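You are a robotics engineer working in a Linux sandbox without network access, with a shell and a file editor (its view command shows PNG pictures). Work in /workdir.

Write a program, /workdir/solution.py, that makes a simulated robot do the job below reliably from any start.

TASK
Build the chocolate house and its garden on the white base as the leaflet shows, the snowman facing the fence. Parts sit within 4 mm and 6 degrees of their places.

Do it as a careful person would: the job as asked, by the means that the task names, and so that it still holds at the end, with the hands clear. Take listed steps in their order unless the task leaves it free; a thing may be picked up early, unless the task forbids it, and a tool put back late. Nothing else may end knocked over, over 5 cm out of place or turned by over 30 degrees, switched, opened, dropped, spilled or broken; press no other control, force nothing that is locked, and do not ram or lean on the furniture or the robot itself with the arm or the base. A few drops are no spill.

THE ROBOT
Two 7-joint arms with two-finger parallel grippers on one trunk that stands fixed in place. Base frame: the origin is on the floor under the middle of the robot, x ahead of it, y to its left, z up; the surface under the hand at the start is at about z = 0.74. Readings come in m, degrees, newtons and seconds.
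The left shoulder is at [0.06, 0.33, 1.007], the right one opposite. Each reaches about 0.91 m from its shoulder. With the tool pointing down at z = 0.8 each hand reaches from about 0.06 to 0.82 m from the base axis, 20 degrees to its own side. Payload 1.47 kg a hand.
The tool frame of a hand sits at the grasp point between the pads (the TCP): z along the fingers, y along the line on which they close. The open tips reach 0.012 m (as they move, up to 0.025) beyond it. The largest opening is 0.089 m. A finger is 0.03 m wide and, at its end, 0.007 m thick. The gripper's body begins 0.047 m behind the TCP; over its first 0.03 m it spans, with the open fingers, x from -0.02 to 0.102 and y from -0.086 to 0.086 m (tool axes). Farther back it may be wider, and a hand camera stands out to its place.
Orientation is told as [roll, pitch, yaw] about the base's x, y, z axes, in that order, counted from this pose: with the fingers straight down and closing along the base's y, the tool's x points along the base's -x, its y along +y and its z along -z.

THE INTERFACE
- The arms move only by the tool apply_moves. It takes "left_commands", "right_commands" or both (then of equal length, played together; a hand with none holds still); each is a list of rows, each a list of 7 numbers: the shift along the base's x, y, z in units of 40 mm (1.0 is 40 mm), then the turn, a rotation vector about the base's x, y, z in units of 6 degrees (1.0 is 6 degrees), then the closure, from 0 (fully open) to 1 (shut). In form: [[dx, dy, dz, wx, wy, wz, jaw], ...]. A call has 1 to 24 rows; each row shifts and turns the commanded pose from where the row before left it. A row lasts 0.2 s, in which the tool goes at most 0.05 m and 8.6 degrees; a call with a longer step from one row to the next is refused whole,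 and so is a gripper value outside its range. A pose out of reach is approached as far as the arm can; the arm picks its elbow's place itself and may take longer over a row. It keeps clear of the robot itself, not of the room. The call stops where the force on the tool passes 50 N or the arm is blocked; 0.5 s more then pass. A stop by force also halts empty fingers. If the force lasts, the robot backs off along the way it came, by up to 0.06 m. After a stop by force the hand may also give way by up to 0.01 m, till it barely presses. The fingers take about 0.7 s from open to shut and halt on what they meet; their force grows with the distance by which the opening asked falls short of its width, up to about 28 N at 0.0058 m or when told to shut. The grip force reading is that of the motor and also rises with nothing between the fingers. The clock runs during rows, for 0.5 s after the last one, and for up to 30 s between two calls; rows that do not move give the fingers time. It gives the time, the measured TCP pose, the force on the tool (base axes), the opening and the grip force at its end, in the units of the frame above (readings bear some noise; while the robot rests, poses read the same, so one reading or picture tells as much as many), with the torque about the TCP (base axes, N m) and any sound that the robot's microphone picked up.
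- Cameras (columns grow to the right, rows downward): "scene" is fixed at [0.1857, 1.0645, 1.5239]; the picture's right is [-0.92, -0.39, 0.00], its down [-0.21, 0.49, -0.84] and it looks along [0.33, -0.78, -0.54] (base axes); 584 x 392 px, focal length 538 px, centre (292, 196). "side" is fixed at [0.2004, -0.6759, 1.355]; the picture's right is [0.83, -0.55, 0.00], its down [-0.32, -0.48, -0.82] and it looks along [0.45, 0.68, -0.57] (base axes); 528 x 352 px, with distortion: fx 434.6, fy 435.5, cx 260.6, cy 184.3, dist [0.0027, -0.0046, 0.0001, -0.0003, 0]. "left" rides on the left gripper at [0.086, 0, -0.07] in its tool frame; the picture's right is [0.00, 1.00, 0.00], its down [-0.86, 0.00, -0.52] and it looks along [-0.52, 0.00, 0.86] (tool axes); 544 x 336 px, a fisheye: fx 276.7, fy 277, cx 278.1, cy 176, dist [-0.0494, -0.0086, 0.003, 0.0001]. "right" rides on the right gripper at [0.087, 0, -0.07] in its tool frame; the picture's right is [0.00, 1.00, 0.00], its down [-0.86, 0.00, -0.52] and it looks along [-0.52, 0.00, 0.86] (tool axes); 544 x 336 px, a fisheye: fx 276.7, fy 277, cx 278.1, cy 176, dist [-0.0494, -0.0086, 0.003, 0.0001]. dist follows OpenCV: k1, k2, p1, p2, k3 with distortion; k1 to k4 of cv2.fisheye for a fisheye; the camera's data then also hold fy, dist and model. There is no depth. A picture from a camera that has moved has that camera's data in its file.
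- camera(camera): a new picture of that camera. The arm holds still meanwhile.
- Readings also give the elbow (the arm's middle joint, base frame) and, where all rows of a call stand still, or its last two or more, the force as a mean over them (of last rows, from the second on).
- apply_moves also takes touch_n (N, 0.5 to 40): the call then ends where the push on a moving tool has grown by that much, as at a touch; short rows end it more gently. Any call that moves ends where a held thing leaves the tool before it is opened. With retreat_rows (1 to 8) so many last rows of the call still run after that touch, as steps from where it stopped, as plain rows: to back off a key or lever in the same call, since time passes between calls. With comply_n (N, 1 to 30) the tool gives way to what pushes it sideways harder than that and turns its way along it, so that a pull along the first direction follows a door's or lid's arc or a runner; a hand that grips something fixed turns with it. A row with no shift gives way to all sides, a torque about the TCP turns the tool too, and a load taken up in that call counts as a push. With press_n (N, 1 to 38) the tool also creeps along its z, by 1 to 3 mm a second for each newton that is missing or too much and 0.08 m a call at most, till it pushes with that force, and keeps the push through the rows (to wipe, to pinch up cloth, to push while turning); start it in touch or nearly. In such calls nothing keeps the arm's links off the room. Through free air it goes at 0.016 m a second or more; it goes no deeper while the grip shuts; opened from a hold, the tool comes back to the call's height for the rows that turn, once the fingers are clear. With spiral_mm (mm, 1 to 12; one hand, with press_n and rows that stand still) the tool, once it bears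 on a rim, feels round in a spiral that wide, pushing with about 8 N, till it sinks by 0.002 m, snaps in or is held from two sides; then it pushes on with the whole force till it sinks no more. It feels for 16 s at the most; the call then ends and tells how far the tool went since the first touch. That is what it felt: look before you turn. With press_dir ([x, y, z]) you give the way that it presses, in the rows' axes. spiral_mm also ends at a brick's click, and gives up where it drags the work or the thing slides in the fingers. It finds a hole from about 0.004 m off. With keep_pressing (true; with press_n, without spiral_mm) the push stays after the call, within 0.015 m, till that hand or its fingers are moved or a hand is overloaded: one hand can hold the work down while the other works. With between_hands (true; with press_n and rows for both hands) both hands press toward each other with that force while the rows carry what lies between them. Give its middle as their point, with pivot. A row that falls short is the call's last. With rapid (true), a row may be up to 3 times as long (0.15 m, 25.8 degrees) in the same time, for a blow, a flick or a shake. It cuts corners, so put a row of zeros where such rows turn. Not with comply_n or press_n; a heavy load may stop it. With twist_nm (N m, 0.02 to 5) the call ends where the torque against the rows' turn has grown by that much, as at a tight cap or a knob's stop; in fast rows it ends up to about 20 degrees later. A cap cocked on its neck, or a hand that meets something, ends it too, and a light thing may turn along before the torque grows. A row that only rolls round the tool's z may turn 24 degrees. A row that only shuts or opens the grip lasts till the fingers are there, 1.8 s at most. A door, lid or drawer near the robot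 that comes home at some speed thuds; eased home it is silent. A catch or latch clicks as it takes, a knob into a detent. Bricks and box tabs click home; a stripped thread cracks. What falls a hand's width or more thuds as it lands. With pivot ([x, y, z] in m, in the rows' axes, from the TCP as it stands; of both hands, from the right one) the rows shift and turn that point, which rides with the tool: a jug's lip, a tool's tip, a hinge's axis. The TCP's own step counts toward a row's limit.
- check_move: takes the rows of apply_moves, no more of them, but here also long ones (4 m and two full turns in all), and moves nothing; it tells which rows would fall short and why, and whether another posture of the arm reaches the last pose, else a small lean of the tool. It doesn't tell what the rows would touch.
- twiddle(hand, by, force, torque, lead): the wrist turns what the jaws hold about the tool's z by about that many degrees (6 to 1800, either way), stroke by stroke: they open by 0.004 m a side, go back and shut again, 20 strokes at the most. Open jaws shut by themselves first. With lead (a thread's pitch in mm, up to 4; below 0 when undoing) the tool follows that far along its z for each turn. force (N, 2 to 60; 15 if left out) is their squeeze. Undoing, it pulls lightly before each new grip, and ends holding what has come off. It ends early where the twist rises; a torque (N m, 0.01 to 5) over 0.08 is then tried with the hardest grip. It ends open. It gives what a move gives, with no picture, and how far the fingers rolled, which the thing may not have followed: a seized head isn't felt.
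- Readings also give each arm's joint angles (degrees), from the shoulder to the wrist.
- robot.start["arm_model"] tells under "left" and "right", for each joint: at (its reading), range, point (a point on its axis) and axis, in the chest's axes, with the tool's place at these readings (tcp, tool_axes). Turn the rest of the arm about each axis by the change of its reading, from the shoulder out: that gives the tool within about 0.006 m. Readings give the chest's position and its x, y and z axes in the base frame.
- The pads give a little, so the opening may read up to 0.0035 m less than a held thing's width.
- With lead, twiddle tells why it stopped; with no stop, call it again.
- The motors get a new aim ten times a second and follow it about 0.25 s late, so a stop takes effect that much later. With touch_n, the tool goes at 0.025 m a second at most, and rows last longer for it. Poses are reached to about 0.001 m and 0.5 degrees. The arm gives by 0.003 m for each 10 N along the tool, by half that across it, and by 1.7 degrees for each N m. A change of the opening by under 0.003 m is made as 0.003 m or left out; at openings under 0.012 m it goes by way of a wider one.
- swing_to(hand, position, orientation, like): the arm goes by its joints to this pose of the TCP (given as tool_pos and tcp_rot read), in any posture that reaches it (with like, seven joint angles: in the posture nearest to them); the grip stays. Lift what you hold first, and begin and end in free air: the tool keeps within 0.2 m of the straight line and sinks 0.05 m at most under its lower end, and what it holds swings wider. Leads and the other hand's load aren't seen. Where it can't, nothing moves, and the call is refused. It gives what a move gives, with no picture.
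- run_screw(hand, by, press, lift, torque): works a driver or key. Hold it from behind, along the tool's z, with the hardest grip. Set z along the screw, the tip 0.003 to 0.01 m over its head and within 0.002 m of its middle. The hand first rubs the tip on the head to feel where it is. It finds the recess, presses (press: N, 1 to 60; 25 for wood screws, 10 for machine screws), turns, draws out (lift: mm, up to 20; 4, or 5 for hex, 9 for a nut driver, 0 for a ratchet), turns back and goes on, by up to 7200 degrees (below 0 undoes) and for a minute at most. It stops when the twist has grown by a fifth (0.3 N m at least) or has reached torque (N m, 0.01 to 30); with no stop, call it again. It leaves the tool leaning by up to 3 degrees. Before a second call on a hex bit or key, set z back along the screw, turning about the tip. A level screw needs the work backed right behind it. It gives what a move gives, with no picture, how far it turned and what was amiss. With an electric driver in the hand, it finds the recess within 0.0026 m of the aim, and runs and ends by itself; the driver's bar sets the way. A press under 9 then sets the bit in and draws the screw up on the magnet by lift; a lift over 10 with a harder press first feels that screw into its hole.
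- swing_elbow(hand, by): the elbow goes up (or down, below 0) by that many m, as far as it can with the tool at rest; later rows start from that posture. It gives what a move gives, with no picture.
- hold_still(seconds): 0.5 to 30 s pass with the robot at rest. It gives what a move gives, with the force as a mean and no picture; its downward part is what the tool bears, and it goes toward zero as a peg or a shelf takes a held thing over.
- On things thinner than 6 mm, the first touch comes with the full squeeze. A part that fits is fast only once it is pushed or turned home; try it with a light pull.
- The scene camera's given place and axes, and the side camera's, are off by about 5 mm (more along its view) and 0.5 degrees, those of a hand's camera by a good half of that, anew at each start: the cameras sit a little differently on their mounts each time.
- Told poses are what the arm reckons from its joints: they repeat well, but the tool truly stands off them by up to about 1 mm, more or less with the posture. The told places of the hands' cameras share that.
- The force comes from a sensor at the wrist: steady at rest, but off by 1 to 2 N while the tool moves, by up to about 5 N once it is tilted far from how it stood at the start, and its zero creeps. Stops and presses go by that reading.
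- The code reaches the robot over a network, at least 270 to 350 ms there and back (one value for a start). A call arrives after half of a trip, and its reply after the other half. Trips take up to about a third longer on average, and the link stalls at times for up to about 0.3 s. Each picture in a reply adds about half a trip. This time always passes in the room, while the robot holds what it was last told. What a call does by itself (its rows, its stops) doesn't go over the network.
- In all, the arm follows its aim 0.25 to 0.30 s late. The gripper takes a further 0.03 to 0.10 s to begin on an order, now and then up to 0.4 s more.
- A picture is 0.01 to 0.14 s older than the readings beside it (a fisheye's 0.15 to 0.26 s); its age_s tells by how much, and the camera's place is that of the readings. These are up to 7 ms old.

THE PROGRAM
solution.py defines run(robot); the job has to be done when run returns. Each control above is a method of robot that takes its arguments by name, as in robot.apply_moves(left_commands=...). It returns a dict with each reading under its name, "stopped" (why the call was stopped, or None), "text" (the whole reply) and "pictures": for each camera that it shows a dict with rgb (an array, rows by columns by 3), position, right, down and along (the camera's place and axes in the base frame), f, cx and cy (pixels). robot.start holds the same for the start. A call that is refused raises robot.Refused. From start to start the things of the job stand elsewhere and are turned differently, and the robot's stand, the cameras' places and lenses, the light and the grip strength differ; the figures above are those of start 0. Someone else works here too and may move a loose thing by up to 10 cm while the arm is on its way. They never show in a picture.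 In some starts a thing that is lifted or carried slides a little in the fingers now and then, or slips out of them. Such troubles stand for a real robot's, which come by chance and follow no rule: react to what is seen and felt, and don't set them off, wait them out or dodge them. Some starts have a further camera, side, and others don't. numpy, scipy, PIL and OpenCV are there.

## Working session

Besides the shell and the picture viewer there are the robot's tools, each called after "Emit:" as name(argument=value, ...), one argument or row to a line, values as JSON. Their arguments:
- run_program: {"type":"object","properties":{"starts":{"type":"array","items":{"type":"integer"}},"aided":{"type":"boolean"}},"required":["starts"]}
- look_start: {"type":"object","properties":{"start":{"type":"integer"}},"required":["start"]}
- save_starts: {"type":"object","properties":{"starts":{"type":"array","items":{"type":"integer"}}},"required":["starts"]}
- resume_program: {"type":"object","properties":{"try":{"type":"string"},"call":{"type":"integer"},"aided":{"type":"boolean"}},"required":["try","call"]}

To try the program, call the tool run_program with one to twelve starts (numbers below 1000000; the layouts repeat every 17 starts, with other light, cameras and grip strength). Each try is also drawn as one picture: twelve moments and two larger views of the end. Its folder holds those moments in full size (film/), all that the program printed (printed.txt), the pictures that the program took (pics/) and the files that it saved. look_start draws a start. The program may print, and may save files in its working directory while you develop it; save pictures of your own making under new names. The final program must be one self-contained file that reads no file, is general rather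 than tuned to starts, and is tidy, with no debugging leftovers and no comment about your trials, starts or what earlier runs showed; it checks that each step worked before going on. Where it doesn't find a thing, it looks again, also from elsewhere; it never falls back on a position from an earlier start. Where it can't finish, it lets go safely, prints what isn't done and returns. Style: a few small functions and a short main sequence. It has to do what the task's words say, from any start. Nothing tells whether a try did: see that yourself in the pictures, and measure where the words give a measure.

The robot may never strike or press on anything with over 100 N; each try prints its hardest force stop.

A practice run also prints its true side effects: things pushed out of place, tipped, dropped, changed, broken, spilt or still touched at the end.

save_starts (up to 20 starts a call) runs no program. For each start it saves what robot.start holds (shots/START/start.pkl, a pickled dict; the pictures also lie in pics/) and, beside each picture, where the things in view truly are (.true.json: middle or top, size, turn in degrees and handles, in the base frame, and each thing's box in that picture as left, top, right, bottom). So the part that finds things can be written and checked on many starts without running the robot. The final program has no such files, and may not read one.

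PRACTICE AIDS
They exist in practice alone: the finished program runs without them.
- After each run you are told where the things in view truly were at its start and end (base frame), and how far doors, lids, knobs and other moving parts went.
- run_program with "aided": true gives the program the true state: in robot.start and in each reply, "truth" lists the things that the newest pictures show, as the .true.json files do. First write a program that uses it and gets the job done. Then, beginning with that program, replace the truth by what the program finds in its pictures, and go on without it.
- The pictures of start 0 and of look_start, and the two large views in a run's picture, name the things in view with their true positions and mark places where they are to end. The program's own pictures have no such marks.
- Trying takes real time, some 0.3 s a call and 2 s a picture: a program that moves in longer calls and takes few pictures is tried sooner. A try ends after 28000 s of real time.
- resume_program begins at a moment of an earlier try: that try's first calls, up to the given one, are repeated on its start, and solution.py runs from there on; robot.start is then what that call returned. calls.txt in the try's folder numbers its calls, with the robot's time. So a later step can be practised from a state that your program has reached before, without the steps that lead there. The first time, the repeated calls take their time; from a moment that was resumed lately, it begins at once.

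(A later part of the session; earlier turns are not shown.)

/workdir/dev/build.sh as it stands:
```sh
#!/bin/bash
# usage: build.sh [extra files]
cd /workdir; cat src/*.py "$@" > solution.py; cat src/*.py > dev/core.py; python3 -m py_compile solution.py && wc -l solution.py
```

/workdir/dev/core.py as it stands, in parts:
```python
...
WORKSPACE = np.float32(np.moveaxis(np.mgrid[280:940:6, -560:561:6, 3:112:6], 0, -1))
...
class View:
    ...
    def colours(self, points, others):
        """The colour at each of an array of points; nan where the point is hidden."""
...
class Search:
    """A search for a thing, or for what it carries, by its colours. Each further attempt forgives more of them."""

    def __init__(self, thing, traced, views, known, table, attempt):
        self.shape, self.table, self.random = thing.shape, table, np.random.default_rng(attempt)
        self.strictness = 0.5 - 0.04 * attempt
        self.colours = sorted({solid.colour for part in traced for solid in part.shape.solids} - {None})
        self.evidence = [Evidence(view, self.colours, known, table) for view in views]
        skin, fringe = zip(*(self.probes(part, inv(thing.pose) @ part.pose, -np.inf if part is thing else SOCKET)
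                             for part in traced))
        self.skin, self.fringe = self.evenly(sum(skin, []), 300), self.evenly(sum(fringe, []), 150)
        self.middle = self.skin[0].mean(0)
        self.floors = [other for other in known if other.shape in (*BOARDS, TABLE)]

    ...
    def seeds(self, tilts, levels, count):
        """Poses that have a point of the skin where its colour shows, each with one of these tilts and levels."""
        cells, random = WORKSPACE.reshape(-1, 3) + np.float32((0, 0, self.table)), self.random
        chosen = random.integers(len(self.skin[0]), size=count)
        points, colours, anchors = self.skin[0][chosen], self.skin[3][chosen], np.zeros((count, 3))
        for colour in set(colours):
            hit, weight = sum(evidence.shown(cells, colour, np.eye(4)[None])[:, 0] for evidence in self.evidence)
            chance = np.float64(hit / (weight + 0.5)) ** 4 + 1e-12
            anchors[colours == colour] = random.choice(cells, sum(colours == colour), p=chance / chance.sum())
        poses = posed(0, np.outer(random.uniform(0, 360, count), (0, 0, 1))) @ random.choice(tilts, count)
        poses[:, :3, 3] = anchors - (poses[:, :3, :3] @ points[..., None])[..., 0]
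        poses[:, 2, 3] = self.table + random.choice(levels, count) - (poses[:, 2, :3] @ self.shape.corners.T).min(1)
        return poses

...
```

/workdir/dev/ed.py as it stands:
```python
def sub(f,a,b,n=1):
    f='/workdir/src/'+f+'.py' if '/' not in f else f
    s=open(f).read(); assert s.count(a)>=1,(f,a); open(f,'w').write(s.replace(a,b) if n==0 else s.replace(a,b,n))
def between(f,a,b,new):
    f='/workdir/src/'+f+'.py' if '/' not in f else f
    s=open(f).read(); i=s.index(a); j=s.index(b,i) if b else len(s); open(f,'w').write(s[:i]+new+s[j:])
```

```bash
cd /workdir; cat > /tmp/e.py <<'E'
from ed import *
sub('c_vision','''    """A search for a thing, or for what it carries, by its colours. Each further attempt forgives more of them."""
''','''    """A search for a thing, or for what it carries, by its colours.

    Each further attempt forgives more of them, and takes in more of the table's near edge."""
''')
sub('c_vision','self.shape, self.table, self.random = thing.shape, table, np.random.default_rng(attempt)\n        self.strictness = 0.5 - 0.04 * attempt\n',
 'self.shape, self.table, self.random = thing.shape, table, np.random.default_rng(attempt)\n        self.strictness = 0.5 - 0.04 * attempt\n        self.cells = WORKSPACE.reshape(-1, 3) + np.float32((-min(20 * attempt, 80), 0, table))\n')
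sub('c_vision','cells, random = WORKSPACE.reshape(-1, 3) + np.float32((0, 0, self.table)), self.random','cells, random = self.cells, self.random')
E
dev/py /tmp/e.py; dev/build.sh; export OMP_NUM_THREADS=1 OPENBLAS_NUM_THREADS=1; (ATT=4 timeout 250 dev/py dev/t_replay.py new fallen roof,body,head,gable 031 032_start19 > /tmp/n.txt 2>&1 &); dev/py dev/t_end.py 036 62:608:12:-85 63:441:39:-13 64:592:95:-90 65:555:62:-90 66:421:146:-169.5 67:369:51:-177 68:586:114:-95 69:431:86:-7 70:561:106:-90 71:444:151:-7 72:541:9:154; ATT=4 timeout 200 dev/py dev/t_replay.py new explore roof,body,head,base 031_start5 2>&1 | cut -c1-250; cut -c1-300 /tmp/n.txt
```

```text
1856 solution.py
62 head off [-1.1  0.2  0.3] share 0.61 nose -10
63 head off [-0.5 -1.6  2.5] share 0.54 nose 1
64 head off [-1.5 -0.5  2.6] share 0.45 nose 135
65 head off [-0.6  0.3  0.6] share 0.60 nose 0
66 head off [-2.  -2.2  3.7] share 0.45 nose -21
67 head off [-0.3  0.7  0.6] share 0.79 nose 1
68 head off [-2.6  0.3  2. ] share 0.61 nose 13
69 head off [-0.2  0.3  0.2] share 0.56 nose 0
70 head off [ 0.  -0.7  1.6] share 0.67 nose 13
71 head off [-0.6 -1.5  3.5] share 0.48 nose 1
72 head off [-2.3 -0.9  4. ] share 0.49 nose 3
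031_start50 base 0.43,0.51,0.82 vs 0.08,0.24,0.72 | roof 9.02,0.98,0.84 vs - | roof 6.14,0.90,0.86 vs - | body 4.24,0.81,0.71 vs - | head 2.60,0.75,0.69 vs - 40s
031_start51 base 0.33,0.61,0.76 vs - | base 0.49,0.37,0.78 vs - | roof 5.71,0.81,0.87 vs - | roof 4.69,0.90,0.87 vs - | body 2.98,0.98,0.86 vs - | head 1.26,0.70,0.66 vs - 39s
031_start52 base 0.55,0.65,0.82 vs 0.04,0.34,0.58 | roof 9.54,0.96,0.83 vs - | roof 5.25,0.87,0.85 vs - | body 5.56,0.86,0.78 vs - | head 0.92,0.69,0.68 vs - 30s
031_start53 base 0.28,0.49,0.71 vs - | roof 8.44,0.88,0.85 vs 2.43,0.65,0.59 | roof 2.47,0.66,0.59 vs - | body 3.82,0.74,0.89 vs - | head 2.62,0.61,0.60 vs - 35s
031_start54 base 0.34,0.53,0.77 vs 0.02,0.24,0.54 | roof 5.30,0.83,0.85 vs - | roof 3.88,0.87,0.84 vs 0.35,0.41,0.64 | body 2.47,0.90,0.87 vs - | head 0.76,0.67,0.55 vs 0.07,0.29,0.65 35s
031_start49  0s
031_start50  0s
031_start51 !!able - vs 0.06,0.26,0.47 9s
031_start52  0s
031_start53  0s
031_start54 body 2.74,0.88,0.90 vs - | body 4.77,0.99,0.84 vs - 13s
031_start55  0s
031_start56 roof 3.94,0.93,0.80 vs 0.78,0.49,0.72 11s
031_start57 roof 3.99,0.78,0.84 vs 1.20,0.50,0.76 9s
031_start58 body 3.71,0.88,0.81 vs - 6s
031_start59  0s
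031_start60  0s
032_start19 head 0.43,0.65,0.70 vs 0.03,0.24,0.66 | head 2.37,0.88,0.85 vs - | head 2.35,0.87,0.85 vs - 19s
```

View /workdir/v/m1.png

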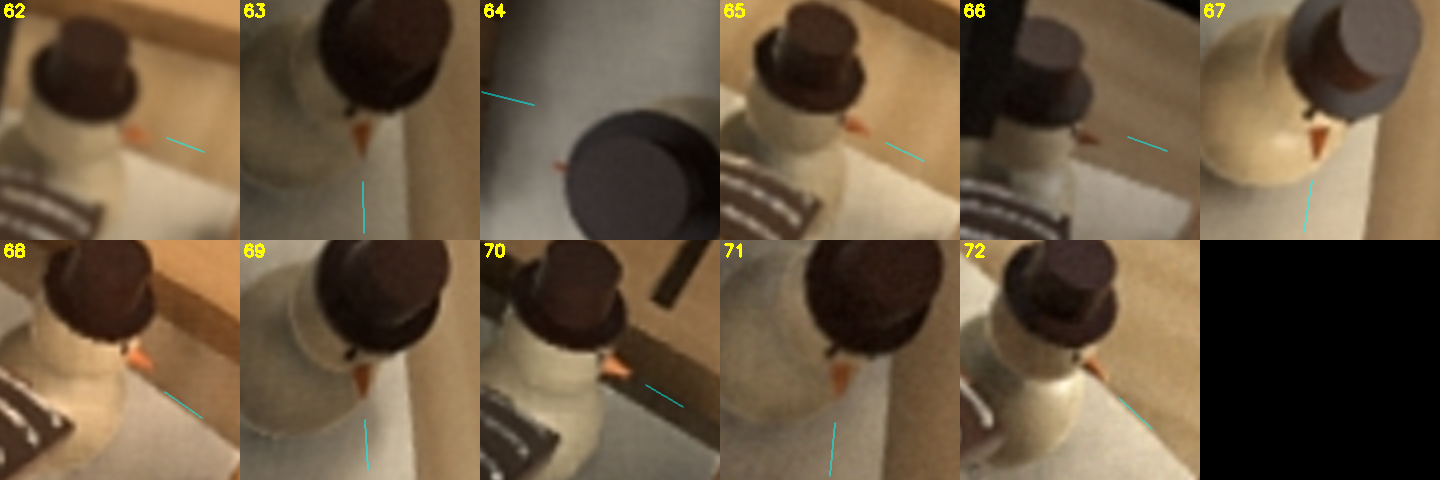

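```bash
cd /workdir; pkill -f t_replay; dev/build.sh; awk 'length>120' solution.py | wc -l; cp -r src dev/src_038; md5sum solution.py; diff <(cat dev/src_036/*.py) solution.py | grep -c '^[<>]'
```

```text
1856 solution.py
0
a232eeee9b3dc1734a78c6d15c6bbd48  solution.py
37
```

Emit:
run_program(
  starts=[61,66,73,74,75,76,77,78,79,80,81,82],
)

```text
start 61: the program ran to its end; ended at 1251 s after 576 calls; force stops 0; side effects: none; picture: runs/038_start61/film.png
truly, at the start (base frame, m): snow base middle [0.416, 0.094, 0.748], turned -155.0 degrees; gable wall middle [0.539, 0.326, 0.796], turned -96.0 degrees; gable wall middle [0.497, 0.33, 0.796], turned -96.0 degrees; side wall middle [0.456, 0.334, 0.776], turned -96.0 degrees; side wall middle [0.414, 0.338, 0.776], turned -96.0 degrees; door slab middle [0.372, 0.343, 0.774], turned -96.0 degrees; fir tree middle [0.649, -0.118, 0.79], turned -90.0 degrees; fir tree middle [0.649, -0.212, 0.79], turned -90.0 degrees; fence panel middle [0.605, -0.118, 0.766], turned -90.0 degrees; fence panel middle [0.605, -0.212, 0.766], turned -90.0 degrees; roof slab middle [0.669, 0.03, 0.755], turned -180.0 degrees; candy stick middle [0.553, -0.093, 0.776], turned -90.0 degrees; roof slab middle [0.66, 0.294, 0.755], turned 36.0 degrees; candy stick middle [0.553, -0.139, 0.776], turned -90.0 degrees; wafer roll middle [0.495, -0.165, 0.762], turned 0.0 degrees; snowman body middle [0.372, -0.219, 0.759], turned -86.0 degrees
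truly, at the end (base frame, m): snow base middle [0.416, 0.094, 0.748], turned -155.0 degrees; gable wall middle [0.446, 0.032, 0.796], turned -155.0 degrees; gable wall middle [0.406, 0.116, 0.796], turned 25.0 degrees; side wall middle [0.384, 0.054, 0.776], turned -65.0 degrees; side wall middle [0.468, 0.094, 0.776], turned 115.0 degrees; door slab middle [0.402, 0.125, 0.774], turned 25.0 degrees; fir tree middle [0.345, 0.011, 0.79], turned -155.0 degrees; fir tree middle [0.527, 0.096, 0.79], turned 25.0 degrees; fence panel middle [0.313, 0.127, 0.766], turned -155.0 degrees; fence panel middle [0.457, 0.195, 0.766], turned 25.0 degrees; roof slab middle [0.458, 0.09, 0.835], turned 25.0 degrees; candy stick middle [0.361, 0.15, 0.776], turned -80.0 degrees; roof slab middle [0.393, 0.059, 0.835], turned -155.0 degrees; candy stick middle [0.408, 0.171, 0.776], turned -110.0 degrees; wafer roll middle [0.426, 0.074, 0.854], turned 25.0 degrees; snowman body middle [0.318, 0.076, 0.766], turned -120.0 degrees

start 66: the program ran to its end; ended at 3929 s after 1517 calls; force stops 0; side effects: none; picture: runs/038_start66/film.png
truly, at the start (base frame, m): snow base middle [0.421, 0.147, 0.748], turned -169.0 degrees; gable wall middle [0.611, 0.377, 0.796], turned -96.0 degrees; gable wall middle [0.569, 0.381, 0.796], turned -96.0 degrees; side wall middle [0.528, 0.385, 0.776], turned -96.0 degrees; side wall middle [0.486, 0.39, 0.776], turned -96.0 degrees; door slab middle [0.444, 0.394, 0.774], turned -96.0 degrees; fir tree middle [0.699, -0.107, 0.79], turned -74.0 degrees; fir tree middle [0.724, -0.197, 0.79], turned -74.0 degrees; fence panel middle [0.656, -0.119, 0.766], turned -74.0 degrees; fence panel middle [0.682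, -0.209, 0.766], turned -74.0 degrees; roof slab middle [0.7, 0.04, 0.755], turned -172.0 degrees; candy stick middle [0.6, -0.109, 0.776], turned -74.0 degrees; roof slab middle [0.652, 0.204, 0.755], turned -146.0 degrees; candy stick middle [0.612, -0.153, 0.776], turned -74.0 degrees; wafer roll middle [0.563, -0.194, 0.762], turned 16.0 degrees; snowman body middle [0.347, -0.188, 0.759], turned -71.0 degrees
truly, at the end (base frame, m): snow base middle [0.421, 0.147, 0.748], turned -169.0 degrees; gable wall middle [0.416, 0.171, 0.796], turned 10.0 degrees; gable wall middle [0.433, 0.079, 0.796], turned -169.0 degrees; side wall middle [0.379, 0.117, 0.776], turned 101.0 degrees; side wall middle [0.471, 0.134, 0.776], turned 101.0 degrees; door slab middle [0.415, 0.181, 0.774], turned 11.0 degrees; fir tree middle [0.51, 0.118, 0.791], turned -170.0 degrees; fir tree middle [0.33, 0.084, 0.79], turned -170.0 degrees; fence panel middle [0.656, -0.119, 0.766], turned -74.0 degrees; fence panel middle [0.682, -0.209, 0.766], turned -74.0 degrees; roof slab middle [0.46, 0.132, 0.835], turned 11.0 degrees; candy stick middle [0.6, -0.109, 0.776], turned -74.0 degrees; roof slab middle [0.389, 0.119, 0.835], turned -169.0 degrees; candy stick middle [0.612, -0.153, 0.776], turned -74.0 degrees; wafer roll middle [0.424, 0.126, 0.854], turned 11.0 degrees; snowman body middle [0.321, 0.154, 0.766], turned 69.0 degrees
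Stopped: the tree would not go into its place.
Not in place: tree, candy stick, candy stick, fence, fence

start 73: the program ran to its end; ended at 1367 s after 612 calls; force stops 0; side effects: none; picture: runs/038_start73/film.png
truly, at the start (base frame, m): snow base middle [0.4, 0.122, 0.748], turned 4.0 degrees; gable wall middle [0.677, 0.394, 0.796], turned -80.0 degrees; gable wall middle [0.636, 0.386, 0.796], turned -80.0 degrees; side wall middle [0.594, 0.379, 0.776], turned -80.0 degrees; side wall middle [0.553, 0.372, 0.776], turned -80.0 degrees; door slab middle [0.512, 0.364, 0.774], turned -80.0 degrees; fir tree middle [0.649, -0.118, 0.79], turned -90.0 degrees; fir tree middle [0.649, -0.212, 0.79], turned -90.0 degrees; fence panel middle [0.605, -0.118, 0.766], turned -90.0 degrees; fence panel middle [0.605, -0.212, 0.766], turned -90.0 degrees; roof slab middle [0.66, 0.015, 0.755], turned -173.0 degrees; candy stick middle [0.553, -0.093, 0.776], turned -90.0 degrees; roof slab middle [0.696, 0.207, 0.755], turned -170.0 degrees; candy stick middle [0.553, -0.139, 0.776], turned -90.0 degrees; wafer roll middle [0.495, -0.165, 0.762], turned 0.0 degrees; snowman body middle [0.387, -0.048, 0.759], turned 117.0 degrees
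truly, at the end (base frame, m): snow base middle [0.399, 0.121, 0.748], turned 4.0 degrees; gable wall middle [0.4, 0.097, 0.796], turned -176.0 degrees; gable wall middle [0.393, 0.189, 0.796], turned -176.0 degrees; side wall middle [0.443, 0.147, 0.776], turned 94.0 degrees; side wall middle [0.351, 0.14, 0.776], turned -86.0 degrees; door slab middle [0.401, 0.087, 0.774], turned -176.0 degrees; fir tree middle [0.295, 0.159, 0.79], turned 4.0 degrees; fir tree middle [0.496, 0.174, 0.79], turned 4.0 degrees; fence panel middle [0.484, 0.053, 0.766], turned 4.0 degrees; fence panel middle [0.324, 0.042, 0.766], turned -176.0 degrees; roof slab middle [0.361, 0.141, 0.835], turned -176.0 degrees; candy stick middle [0.378, 0.046, 0.776], turned 49.0 degrees; roof slab middle [0.433, 0.145, 0.835], turned 4.0 degrees; candy stick middle [0.43, 0.05, 0.776], turned 79.0 degrees; wafer roll middle [0.397, 0.144, 0.854], turned 4.0 degrees; snowman body middle [0.497, 0.103, 0.766], turned -76.0 degrees

start 74: the program ran to its end; ended at 1397 s after 636 calls; force stops 0; side effects: none; picture: runs/038_start74/film.png
truly, at the start (base frame, m): snow base middle [0.496, -0.001, 0.748], turned 28.0 degrees; gable wall middle [0.576, 0.283, 0.796], turned -84.0 degrees; gable wall middle [0.535, 0.279, 0.796], turned -84.0 degrees; side wall middle [0.493, 0.275, 0.776], turned -84.0 degrees; side wall middle [0.451, 0.27, 0.776], turned -84.0 degrees; door slab middle [0.409, 0.266, 0.774], turned -84.0 degrees; fir tree middle [0.639, -0.224, 0.79], turned -91.0 degrees; fir tree middle [0.637, -0.318, 0.79], turned -91.0 degrees; fence panel middle [0.595, -0.223, 0.766], turned -91.0 degrees; fence panel middle [0.593, -0.317, 0.766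], turned -91.0 degrees; roof slab middle [0.73, -0.072, 0.755], turned -179.0 degrees; candy stick middle [0.544, -0.197, 0.776], turned -91.0 degrees; roof slab middle [0.721, 0.08, 0.755], turned -172.0 degrees; candy stick middle [0.543, -0.243, 0.776], turned -91.0 degrees; wafer roll middle [0.484, -0.268, 0.762], turned -1.0 degrees; snowman body middle [0.581, -0.423, 0.759], turned -38.0 degrees
truly, at the end (base frame, m): snow base middle [0.496, -0.001, 0.748], turned 28.0 degrees; gable wall middle [0.507, -0.023, 0.796], turned -152.0 degrees; gable wall middle [0.464, 0.06, 0.796], turned -152.0 degrees; side wall middle [0.445, -0.003, 0.776], turned -62.0 degrees; side wall middle [0.526, 0.04, 0.776], turned 118.0 degrees; door slab middle [0.512, -0.032, 0.774], turned -152.0 degrees; fir tree middle [0.385, -0.008, 0.79], turned 28.0 degrees; fir tree middle [0.564, 0.086, 0.79], turned 28.0 degrees; fence panel middle [0.601, -0.029, 0.766], turned 28.0 degrees; fence panel middle [0.459, -0.104, 0.766], turned 28.0 degrees; roof slab middle [0.454, 0.0, 0.835], turned -152.0 degrees; candy stick middle [0.507, -0.079, 0.776], turned -122.0 degrees; roof slab middle [0.517, 0.035, 0.835], turned 28.0 degrees; candy stick middle [0.553, -0.054, 0.776], turned -92.0 degrees; wafer roll middle [0.485, 0.019, 0.854], turned -152.0 degrees; snowman body middle [0.593, 0.022, 0.766], turned 43.0 degrees

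start 75: the program ran to its end; ended at 1486 s after 664 calls; force stops 0; side effects: none; picture: runs/038_start75/film.png
truly, at the start (base frame, m): snow base middle [0.455, 0.027, 0.748], turned 12.0 degrees; gable wall middle [0.529, 0.34, 0.796], turned -53.0 degrees; gable wall middle [0.495, 0.315, 0.796], turned -53.0 degrees; side wall middle [0.462, 0.29, 0.776], turned -53.0 degrees; side wall middle [0.428, 0.264, 0.776], turned -53.0 degrees; door slab middle [0.395, 0.239, 0.774], turned -53.0 degrees; fir tree middle [0.649, -0.168, 0.79], turned -90.0 degrees; fir tree middle [0.649, -0.262, 0.79], turned -90.0 degrees; fence panel middle [0.605, -0.168, 0.766], turned -90.0 degrees; fence panel middle [0.605, -0.262, 0.766], turned -90.0 degrees; roof slab middle [0.714, -0.005, 0.755], turned 176.0 degrees; candy stick middle [0.553, -0.143, 0.776], turned -90.0 degrees; roof slab middle [0.697, 0.173, 0.755], turned -163.0 degrees; candy stick middle [0.553, -0.189, 0.776], turned -90.0 degrees; wafer roll middle [0.495, -0.215, 0.762], turned 0.0 degrees; snowman body middle [0.41, -0.141, 0.759], turned -56.0 degrees
truly, at the end (base frame, m): snow base middle [0.455, 0.027, 0.748], turned 12.0 degrees; gable wall middle [0.44, 0.094, 0.796], turned -168.0 degrees; gable wall middle [0.46, 0.003, 0.796], turned 12.0 degrees; side wall middle [0.406, 0.038, 0.776], turned 103.0 degrees; side wall middle [0.496, 0.058, 0.776], turned -77.0 degrees; door slab middle [0.463, -0.007, 0.774], turned -168.0 degrees; fir tree middle [0.347, 0.049, 0.79], turned -168.0 degrees; fir tree middle [0.544, 0.093, 0.79], turned 12.0 degrees; fence panel middle [0.55, -0.028, 0.766], turned 12.0 degrees; fence panel middle [0.394,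 -0.063, 0.766], turned -167.0 degrees; roof slab middle [0.486, 0.056, 0.835], turned 12.0 degrees; candy stick middle [0.446, -0.05, 0.776], turned 58.0 degrees; roof slab middle [0.415, 0.04, 0.835], turned -168.0 degrees; candy stick middle [0.497, -0.04, 0.776], turned 87.0 degrees; wafer roll middle [0.45, 0.048, 0.854], turned -167.0 degrees; snowman body middle [0.556, 0.023, 0.766], turned -69.0 degrees

start 76: the program ran to its end; ended at 1471 s after 649 calls; force stops 0; side effects: none; picture: runs/038_start76/film.png
truly, at the start (base frame, m): snow base middle [0.498, 0.077, 0.748], turned 6.0 degrees; gable wall middle [0.575, 0.283, 0.796], turned -100.0 degrees; gable wall middle [0.534, 0.29, 0.796], turned -100.0 degrees; side wall middle [0.492, 0.297, 0.776], turned -100.0 degrees; side wall middle [0.451, 0.304, 0.776], turned -100.0 degrees; door slab middle [0.41, 0.311, 0.774], turned -100.0 degrees; fir tree middle [0.705, -0.156, 0.79], turned -92.0 degrees; fir tree middle [0.703, -0.25, 0.79], turned -92.0 degrees; fence panel middle [0.661, -0.155, 0.766], turned -92.0 degrees; fence panel middle [0.659, -0.249, 0.766], turned -92.0 degrees; roof slab middle [0.717, -0.017, 0.755], turned -180.0 degrees; candy stick middle [0.61, -0.128, 0.776], turned -92.0 degrees; roof slab middle [0.717, 0.136, 0.755], turned 177.0 degrees; candy stick middle [0.609, -0.174, 0.776], turned -92.0 degrees; wafer roll middle [0.55, -0.199, 0.762], turned -2.0 degrees; snowman body middle [0.561, -0.353, 0.759], turned 1.0 degrees
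truly, at the end (base frame, m): snow base middle [0.499, 0.076, 0.748], turned 6.0 degrees; gable wall middle [0.502, 0.052, 0.796], turned 6.0 degrees; gable wall middle [0.492, 0.144, 0.796], turned 6.0 degrees; side wall middle [0.451, 0.093, 0.776], turned 96.0 degrees; side wall middle [0.543, 0.103, 0.776], turned 96.0 degrees; door slab middle [0.503, 0.042, 0.774], turned -174.0 degrees; fir tree middle [0.394, 0.11, 0.79], turned 6.0 degrees; fir tree middle [0.594, 0.133, 0.79], turned -174.0 degrees; fence panel middle [0.587, 0.012, 0.766], turned 7.0 degrees; fence panel middle [0.428, -0.006, 0.766], turned -173.0 degrees; roof slab middle [0.461, 0.092, 0.835], turned -174.0 degrees; candy stick middle [0.482, 0.0, 0.776], turned 67.0 degrees; roof slab middle [0.533, 0.101, 0.835], turned 6.0 degrees; candy stick middle [0.534, 0.006, 0.776], turned 93.0 degrees; wafer roll middle [0.497, 0.098, 0.854], turned 6.0 degrees; snowman body middle [0.598, 0.063, 0.766], turned -15.0 degrees

start 77: the program ran to its end; ended at 1322 s after 606 calls; force stops 0; side effects: none; picture: runs/038_start77/film.png
truly, at the start (base frame, m): snow base middle [0.445, -0.016, 0.748], turned -161.0 degrees; gable wall middle [0.643, 0.276, 0.796], turned -88.0 degrees; gable wall middle [0.601, 0.275, 0.796], turned -88.0 degrees; side wall middle [0.559, 0.274, 0.776], turned -88.0 degrees; side wall middle [0.517, 0.272, 0.776], turned -88.0 degrees; door slab middle [0.475, 0.271, 0.774], turned -88.0 degrees; fir tree middle [0.649, -0.218, 0.79], turned -90.0 degrees; fir tree middle [0.649, -0.312, 0.79], turned -90.0 degrees; fence panel middle [0.605, -0.218, 0.766], turned -90.0 degrees; fence panel middle [0.605, -0.312, 0.766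], turned -90.0 degrees; roof slab middle [0.683, -0.055, 0.755], turned -158.0 degrees; candy stick middle [0.553, -0.193, 0.776], turned -90.0 degrees; roof slab middle [0.694, 0.098, 0.755], turned 171.0 degrees; candy stick middle [0.553, -0.239, 0.776], turned -90.0 degrees; wafer roll middle [0.495, -0.265, 0.762], turned 0.0 degrees; snowman body middle [0.538, -0.439, 0.759], turned -147.0 degrees
truly, at the end (base frame, m): snow base middle [0.445, -0.016, 0.748], turned -161.0 degrees; gable wall middle [0.467, -0.081, 0.796], turned 19.0 degrees; gable wall middle [0.437, 0.007, 0.796], turned -161.0 degrees; side wall middle [0.408, -0.052, 0.776], turned -71.0 degrees; side wall middle [0.496, -0.022, 0.776], turned 109.0 degrees; door slab middle [0.435, 0.017, 0.774], turned 18.0 degrees; fir tree middle [0.364, -0.09, 0.79], turned 19.0 degrees; fir tree middle [0.555, -0.026, 0.79], turned 19.0 degrees; fence panel middle [0.346, 0.029, 0.766], turned -161.0 degrees; fence panel middle [0.498, 0.08, 0.766], turned 19.0 degrees; roof slab middle [0.486, -0.026, 0.835], turned 19.0 degrees; candy stick middle [0.446, 0.063, 0.776], turned -116.0 degrees; roof slab middle [0.418, -0.048, 0.835], turned -161.0 degrees; candy stick middle [0.397, 0.046, 0.776], turned -87.0 degrees; wafer roll middle [0.452, -0.037, 0.854], turned -161.0 degrees; snowman body middle [0.346, -0.023, 0.766], turned -76.0 degrees

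start 78: the program ran to its end; ended at 1455 s after 666 calls; force stops 0; side effects: none; picture: runs/038_start78/film.png
truly, at the start (base frame, m): snow base middle [0.416, 0.094, 0.748], turned -155.0 degrees; gable wall middle [0.539, 0.326, 0.796], turned -96.0 degrees; gable wall middle [0.497, 0.33, 0.796], turned -96.0 degrees; side wall middle [0.456, 0.334, 0.776], turned -96.0 degrees; side wall middle [0.414, 0.338, 0.776], turned -96.0 degrees; door slab middle [0.372, 0.343, 0.774], turned -96.0 degrees; fir tree middle [0.649, -0.118, 0.79], turned -90.0 degrees; fir tree middle [0.649, -0.212, 0.79], turned -90.0 degrees; fence panel middle [0.605, -0.118, 0.766], turned -90.0 degrees; fence panel middle [0.605, -0.212, 0.766], turned -90.0 degrees; roof slab middle [0.669, 0.03, 0.755], turned -180.0 degrees; candy stick middle [0.553, -0.093, 0.776], turned -90.0 degrees; roof slab middle [0.66, 0.294, 0.755], turned 36.0 degrees; candy stick middle [0.553, -0.139, 0.776], turned -90.0 degrees; wafer roll middle [0.495, -0.165, 0.762], turned 0.0 degrees; snowman body middle [0.372, -0.219, 0.759], turned -86.0 degrees
truly, at the end (base frame, m): snow base middle [0.417, 0.094, 0.748], turned -155.0 degrees; gable wall middle [0.446, 0.032, 0.796], turned 25.0 degrees; gable wall middle [0.406, 0.116, 0.796], turned 25.0 degrees; side wall middle [0.384, 0.055, 0.776], turned -65.0 degrees; side wall middle [0.468, 0.094, 0.776], turned 115.0 degrees; door slab middle [0.402, 0.125, 0.774], turned 24.0 degrees; fir tree middle [0.344, 0.011, 0.79], turned -155.0 degrees; fir tree middle [0.527, 0.097, 0.79], turned 25.0 degrees; fence panel middle [0.313, 0.127, 0.766], turned -155.0 degrees; fence panel middle [0.458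, 0.196, 0.766], turned 25.0 degrees; roof slab middle [0.459, 0.089, 0.835], turned 25.0 degrees; candy stick middle [0.362, 0.15, 0.776], turned -79.0 degrees; roof slab middle [0.393, 0.06, 0.835], turned -155.0 degrees; candy stick middle [0.408, 0.172, 0.776], turned -110.0 degrees; wafer roll middle [0.426, 0.074, 0.854], turned -159.0 degrees; snowman body middle [0.318, 0.075, 0.766], turned 156.0 degrees

start 79: the program ran to its end; ended at 1332 s after 613 calls; force stops 0; side effects: none; picture: runs/038_start79/film.png
truly, at the start (base frame, m): snow base middle [0.608, 0.012, 0.748], turned -85.0 degrees; gable wall middle [0.646, 0.248, 0.796], turned -98.0 degrees; gable wall middle [0.605, 0.254, 0.796], turned -98.0 degrees; side wall middle [0.563, 0.259, 0.776], turned -98.0 degrees; side wall middle [0.521, 0.265, 0.776], turned -98.0 degrees; door slab middle [0.48, 0.271, 0.774], turned -98.0 degrees; fir tree middle [0.648, -0.22, 0.79], turned -76.0 degrees; fir tree middle [0.67, -0.311, 0.79], turned -76.0 degrees; fence panel middle [0.605, -0.231, 0.766], turned -76.0 degrees; fence panel middle [0.628, -0.322, 0.766], turned -76.0 degrees; roof slab middle [0.77, -0.075, 0.755], turned -180.0 degrees; candy stick middle [0.548, -0.219, 0.776], turned -76.0 degrees; roof slab middle [0.769, 0.087, 0.755], turned -179.0 degrees; candy stick middle [0.56, -0.264, 0.776], turned -76.0 degrees; wafer roll middle [0.509, -0.303, 0.762], turned 14.0 degrees; snowman body middle [0.744, -0.332, 0.759], turned 173.0 degrees
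truly, at the end (base frame, m): snow base middle [0.608, 0.013, 0.748], turned -85.0 degrees; gable wall middle [0.676, 0.019, 0.796], turned 95.0 degrees; gable wall middle [0.584, 0.011, 0.796], turned 95.0 degrees; side wall middle [0.634, -0.032, 0.776], turned 6.0 degrees; side wall middle [0.626, 0.061, 0.776], turned 5.0 degrees; door slab middle [0.574, 0.009, 0.774], turned 95.0 degrees; fir tree middle [0.643, 0.117, 0.79], turned 96.0 degrees; fir tree middle [0.662, -0.084, 0.79], turned -84.0 degrees; fence panel middle [0.542, -0.074, 0.766], turned -85.0 degrees; fence panel middle [0.526, 0.086, 0.766], turned 95.0 degrees; roof slab middle [0.633, -0.021, 0.835], turned -85.0 degrees; candy stick middle [0.532, 0.031, 0.776], turned -130.0 degrees; roof slab middle [0.628, 0.051, 0.835], turned 95.0 degrees; candy stick middle [0.536, -0.02, 0.776], turned -25.0 degrees; wafer roll middle [0.63, 0.015, 0.854], turned -85.0 degrees; snowman body middle [0.592, -0.087, 0.766], turned -145.0 degrees

start 80: the program ran to its end; ended at 1297 s after 590 calls; force stops 0; side effects: none; picture: runs/038_start80/film.png
truly, at the start (base frame, m): snow base middle [0.441, 0.039, 0.748], turned -13.0 degrees; gable wall middle [0.714, 0.252, 0.796], turned -109.0 degrees; gable wall middle [0.674, 0.265, 0.796], turned -109.0 degrees; side wall middle [0.635, 0.278, 0.776], turned -109.0 degrees; side wall middle [0.595, 0.292, 0.776], turned -109.0 degrees; door slab middle [0.555, 0.305, 0.774], turned -109.0 degrees; fir tree middle [0.524, -0.176, 0.79], turned -82.0 degrees; fir tree middle [0.538, -0.269, 0.79], turned -82.0 degrees; fence panel middle [0.481, -0.182, 0.766], turned -82.0 degrees; fence panel middle [0.494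, -0.275, 0.766], turned -82.0 degrees; roof slab middle [0.684, -0.155, 0.755], turned 168.0 degrees; candy stick middle [0.426, -0.165, 0.776], turned -82.0 degrees; roof slab middle [0.661, 0.088, 0.755], turned -179.0 degrees; candy stick middle [0.432, -0.21, 0.776], turned -82.0 degrees; wafer roll middle [0.378, -0.244, 0.762], turned 8.0 degrees; snowman body middle [0.599, -0.345, 0.759], turned 74.0 degrees
truly, at the end (base frame, m): snow base middle [0.441, 0.039, 0.748], turned -13.0 degrees; gable wall middle [0.436, 0.015, 0.796], turned 167.0 degrees; gable wall middle [0.456, 0.106, 0.796], turned -13.0 degrees; side wall middle [0.492, 0.05, 0.776], turned 77.0 degrees; side wall middle [0.401, 0.071, 0.776], turned 77.0 degrees; door slab middle [0.434, 0.005, 0.774], turned 167.0 degrees; fir tree middle [0.353, 0.105, 0.79], turned 167.0 degrees; fir tree middle [0.55, 0.061, 0.79], turned -13.0 degrees; fence panel middle [0.504, -0.051, 0.766], turned -13.0 degrees; fence panel middle [0.347, -0.016, 0.766], turned 167.0 degrees; roof slab middle [0.481, 0.051, 0.835], turned -13.0 degrees; candy stick middle [0.4, -0.028, 0.776], turned -118.0 degrees; roof slab middle [0.411, 0.068, 0.835], turned 167.0 degrees; candy stick middle [0.45, -0.039, 0.776], turned 122.0 degrees; wafer roll middle [0.446, 0.06, 0.854], turned 168.0 degrees; snowman body middle [0.53, -0.006, 0.766], turned 149.0 degrees

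start 81: the program ran to its end; ended at 1352 s after 633 calls; force stops 0; side effects: none; picture: runs/038_start81/film.png
truly, at the start (base frame, m): snow base middle [0.592, 0.094, 0.748], turned -90.0 degrees; gable wall middle [0.633, 0.355, 0.796], turned -79.0 degrees; gable wall middle [0.592, 0.347, 0.796], turned -79.0 degrees; side wall middle [0.551, 0.339, 0.776], turned -79.0 degrees; side wall middle [0.51, 0.331, 0.776], turned -79.0 degrees; door slab middle [0.469, 0.323, 0.774], turned -79.0 degrees; fir tree middle [0.706, -0.125, 0.79], turned -88.0 degrees; fir tree middle [0.709, -0.219, 0.79], turned -88.0 degrees; fence panel middle [0.662, -0.127, 0.766], turned -88.0 degrees; fence panel middle [0.665, -0.221, 0.766], turned -88.0 degrees; roof slab middle [0.768, 0.013, 0.755], turned -174.0 degrees; candy stick middle [0.609, -0.103, 0.776], turned -88.0 degrees; roof slab middle [0.766, 0.271, 0.755], turned 169.0 degrees; candy stick middle [0.611, -0.149, 0.776], turned -88.0 degrees; wafer roll middle [0.553, -0.177, 0.762], turned 2.0 degrees; snowman body middle [0.432, -0.001, 0.759], turned 173.0 degrees
truly, at the end (base frame, m): snow base middle [0.592, 0.095, 0.748], turned -90.0 degrees; gable wall middle [0.661, 0.094, 0.796], turned -90.0 degrees; gable wall middle [0.568, 0.094, 0.796], turned -90.0 degrees; side wall middle [0.614, 0.048, 0.776], turned -180.0 degrees; side wall middle [0.614, 0.141, 0.776], turned 180.0 degrees; door slab middle [0.558, 0.094, 0.774], turned 90.0 degrees; fir tree middle [0.637, 0.195, 0.79], turned -90.0 degrees; fir tree middle [0.638, -0.006, 0.79], turned -90.0 degrees; fence panel middle [0.519, 0.015, 0.766], turned -90.0 degrees; fence panel middle [0.518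, 0.175, 0.766], turned 90.0 degrees; roof slab middle [0.615, 0.058, 0.835], turned -90.0 degrees; candy stick middle [0.518, 0.069, 0.776], turned -15.0 degrees; roof slab middle [0.614, 0.131, 0.835], turned 90.0 degrees; candy stick middle [0.519, 0.121, 0.776], turned -45.0 degrees; wafer roll middle [0.614, 0.094, 0.854], turned -88.0 degrees; snowman body middle [0.567, -0.003, 0.766], turned 3.0 degrees

start 82: the program ran to its end; ended at 1594 s after 691 calls; force stops 0; side effects: none; picture: runs/038_start82/film.png
truly, at the start (base frame, m): snow base middle [0.579, 0.043, 0.748], turned -90.0 degrees; gable wall middle [0.63, 0.278, 0.796], turned -94.0 degrees; gable wall middle [0.588, 0.281, 0.796], turned -94.0 degrees; side wall middle [0.546, 0.285, 0.776], turned -94.0 degrees; side wall middle [0.505, 0.288, 0.776], turned -94.0 degrees; door slab middle [0.463, 0.291, 0.774], turned -94.0 degrees; fir tree middle [0.657, -0.203, 0.79], turned -94.0 degrees; fir tree middle [0.651, -0.297, 0.79], turned -94.0 degrees; fence panel middle [0.613, -0.2, 0.766], turned -94.0 degrees; fence panel middle [0.607, -0.294, 0.766], turned -94.0 degrees; roof slab middle [0.754, -0.095, 0.755], turned -166.0 degrees; candy stick middle [0.562, -0.172, 0.776], turned -94.0 degrees; roof slab middle [0.764, 0.192, 0.755], turned 1.0 degrees; candy stick middle [0.559, -0.218, 0.776], turned -94.0 degrees; wafer roll middle [0.5, -0.24, 0.762], turned -4.0 degrees; snowman body middle [0.407, 0.078, 0.759], turned 36.0 degrees
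truly, at the end (base frame, m): snow base middle [0.579, 0.043, 0.748], turned -90.0 degrees; gable wall middle [0.554, 0.043, 0.796], turned -90.0 degrees; gable wall middle [0.647, 0.043, 0.796], turned -90.0 degrees; side wall middle [0.601, 0.09, 0.776], turned 0.0 degrees; side wall middle [0.601, -0.004, 0.776], turned 0.0 degrees; door slab middle [0.544, 0.043, 0.774], turned 90.0 degrees; fir tree middle [0.624, 0.145, 0.79], turned -90.0 degrees; fir tree middle [0.624, -0.057, 0.79], turned -90.0 degrees; fence panel middle [0.613, -0.2, 0.766], turned -94.0 degrees; fence panel middle [0.607, -0.294, 0.766], turned -94.0 degrees; roof slab middle [0.6, 0.007, 0.835], turned -90.0 degrees; candy stick middle [0.562, -0.172, 0.776], turned -94.0 degrees; roof slab middle [0.6, 0.079, 0.835], turned 90.0 degrees; candy stick middle [0.559, -0.218, 0.776], turned -94.0 degrees; wafer roll middle [0.601, 0.043, 0.854], turned -91.0 degrees; snowman body middle [0.553, -0.054, 0.766], turned 139.0 degrees
Stopped: the snowman's head is nowhere to be seen.
Not in place: snowman's head, candy stick, candy stick, fence, fence
```

```bash
cd /workdir; md5sum solution.py; dev/py dev/t_end.py 038 61:416:94:-155 73:399:121:4 74:496:-1:28 75:455:27:12 76:499:76:6 77:445:-16:-161 78:417:94:-155 79:608:13:-85 80:441:39:-13 81:592:95:-90; cp v/m1.png v/m2.png; ls runs/038_start82/pics | grep png | sort -n | tail -n 75 | tr '\n' ' '
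```

```text
a232eeee9b3dc1734a78c6d15c6bbd48  solution.py
61 head off [-0.3 -0.6  1.8] share 0.52 nose None
73 head off [-0.3 -0.8  0.4] share 0.65 nose 0
74 head off [-1.9  1.4  1.8] share 0.55 nose 1
75 head off [ 1.3 -0.   2.2] share 0.48 nose 3
76 head off [-0.5 -0.3  0.7] share 0.72 nose 0
77 head off [ 0.2  0.9 -2.1] share 0.63 nose -1
78 head off [ 0.1  1.3 -0.6] share 0.60 nose 0
79 head off [ 3.2 -2.5 -3.8] share 0.50 nose -13
80 head off [-1.5 -0.8  1.3] share 0.63 nose 1
81 head off [-3.4  0.   1. ] share 0.46 nose 20
548_right.png 551_right.png 555_right.png 561_right.png 565_right.png 570_right.png 573_right.png 575_right.png 577_right.png 579_right.png 581_right.png 584_left.png 586_left.png 588_left.png 590_left.png 592_left.png 597_left.png 602_left.png 607_left.png 611_right.png 613_right.png 616_right.png 618_right.png 620_right.png 623_left.png 625_left.png 627_left.png 629_left.png 631_left.png 634_right.png 636_right.png 638_right.png 640_right.png 642_right.png 646_left.png 648_left.png 650_left.png 652_left.png 654_left.png 658_left.png 663_left.png 668_left.png 673_right.png 675_right.png 677_right.png 679_right.png 681_right.png 684_left.png 686_left.png 688_left.png 690_left.png 692_left.png 695_right.png 697_right.png 700_right.png 702_right.png 704_right.png 707_left.png 709_left.png 711_left.png 713_left.png 715_left.png 718_left.png 722_left.png 727_left.png 732_right.png 734_right.png 736_right.png 738_right.png 740_right.png 743_left.png 745_left.png 747_left.png 749_left.png 751_left.png 
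```

View /workdir/v/m2.png

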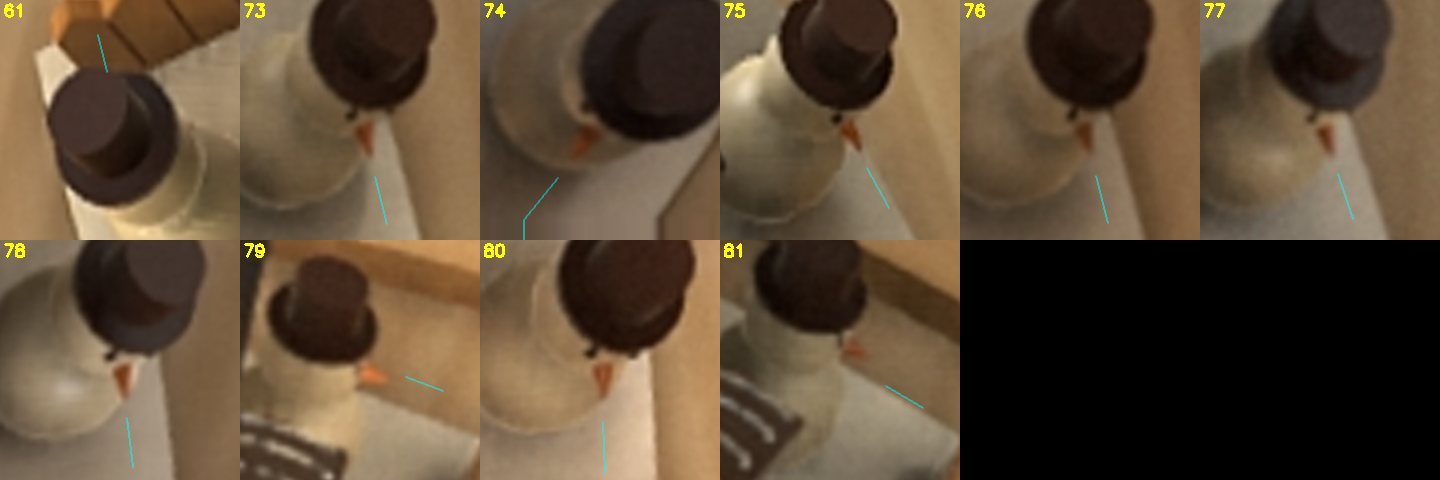

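View /workdir/runs/038_start82/film.png

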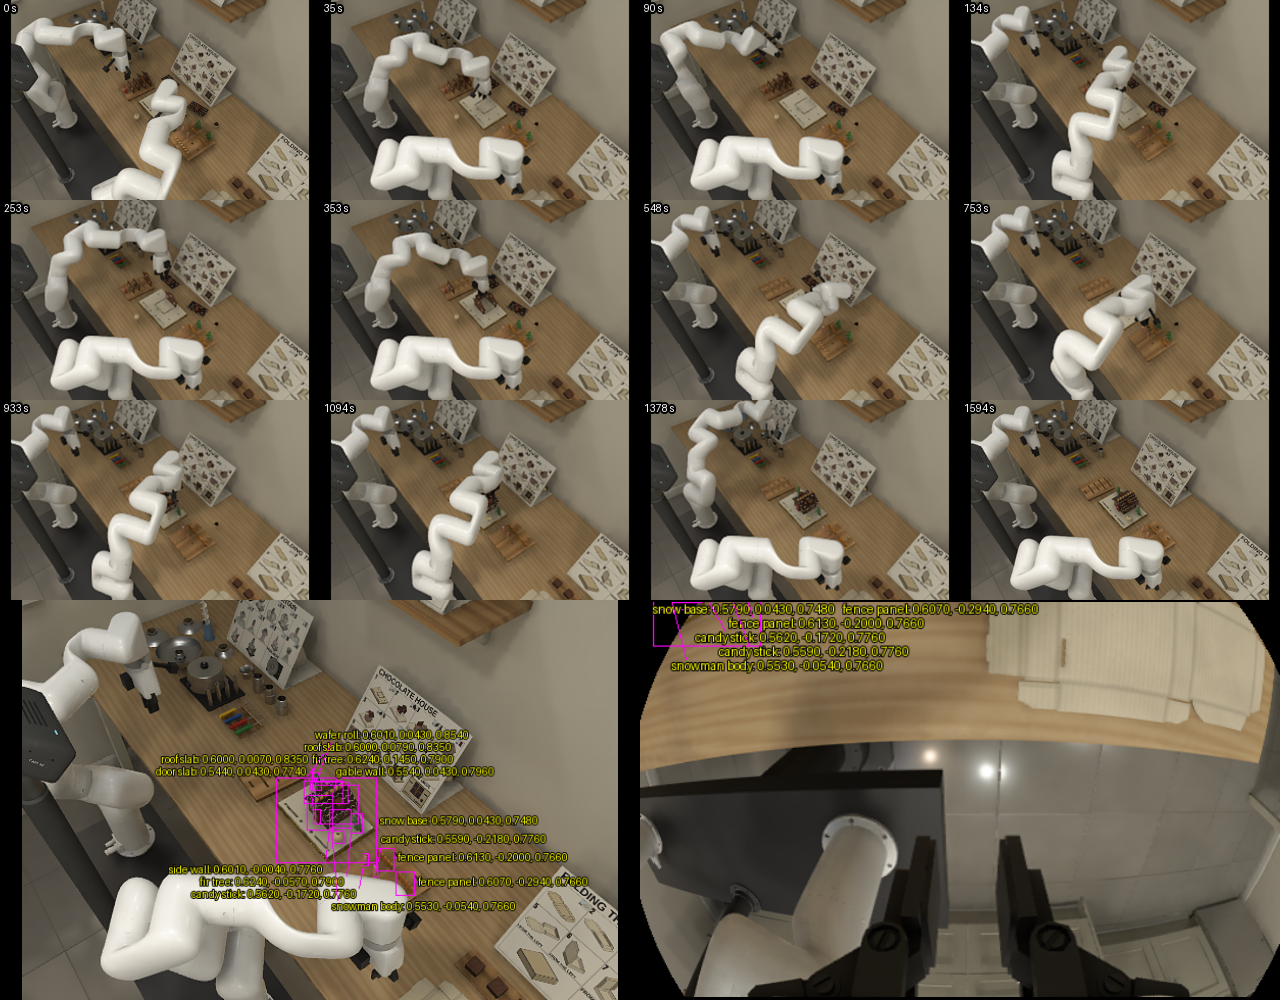

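```bash
cd /workdir; md5sum solution.py; wc -l solution.py; ls; cat dev/pm.py; ls -d */038* 2>/dev/null; find . -maxdepth 3 -name "038*" | head -30
```

```text
a232eeee9b3dc1734a78c6d15c6bbd48  solution.py
1856 solution.py
__pycache__
dev
pics
runs
shots
solution.py
src
start0
v
# usage: pm.py RUN_DIR cols scale ids...
import sys,glob,cv2,numpy as np
d=sys.argv[1]; cols=int(sys.argv[2]); k=float(sys.argv[3]); ims=[]
fs=sorted(glob.glob(f'/workdir/runs/{d}/pics/*.png'),key=lambda p:int(p.split('/')[-1].split('_')[0]))
ids=sys.argv[4:]
def want(n):
    for a in ids:
        if '-' in a:
            lo,hi=map(int,a.split('-'))
            if lo<=n<=hi: return True
        elif int(a)==n: return True
for f in fs:
    n=int(f.split('/')[-1].split('_')[0])
    if want(n):
        im=np.ascontiguousarray(cv2.resize(cv2.imread(f),None,fx=k,fy=k,interpolation=cv2.INTER_AREA if k<1 else cv2.INTER_CUBIC)[::-1,::-1]); cv2.putText(im,f.split('/')[-1][:-4],(3,16),0,.5,(0,255,255),2); ims.append(im)
while len(ims)%cols: ims.append(ims[0]*0)
cv2.imwrite('/workdir/v/m1.png',np.vstack([np.hstack(ims[i:i+cols]) for i in range(0,len(ims),cols)])); print(len(ims))
runs/038_start61
runs/038_start66
runs/038_start73
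runs/038_start74
runs/038_start75
runs/038_start76
runs/038_start77
runs/038_start78
runs/038_start79
runs/038_start80
runs/038_start81
runs/038_start82
./runs/038_start74
./runs/038_start66
./runs/038_start79
./runs/038_start82
./runs/038_start73
./runs/038_start81
./runs/038_start78
./runs/038_start76
./runs/038_start77
./runs/038_start80
./runs/038_start61
./runs/038_start75
```

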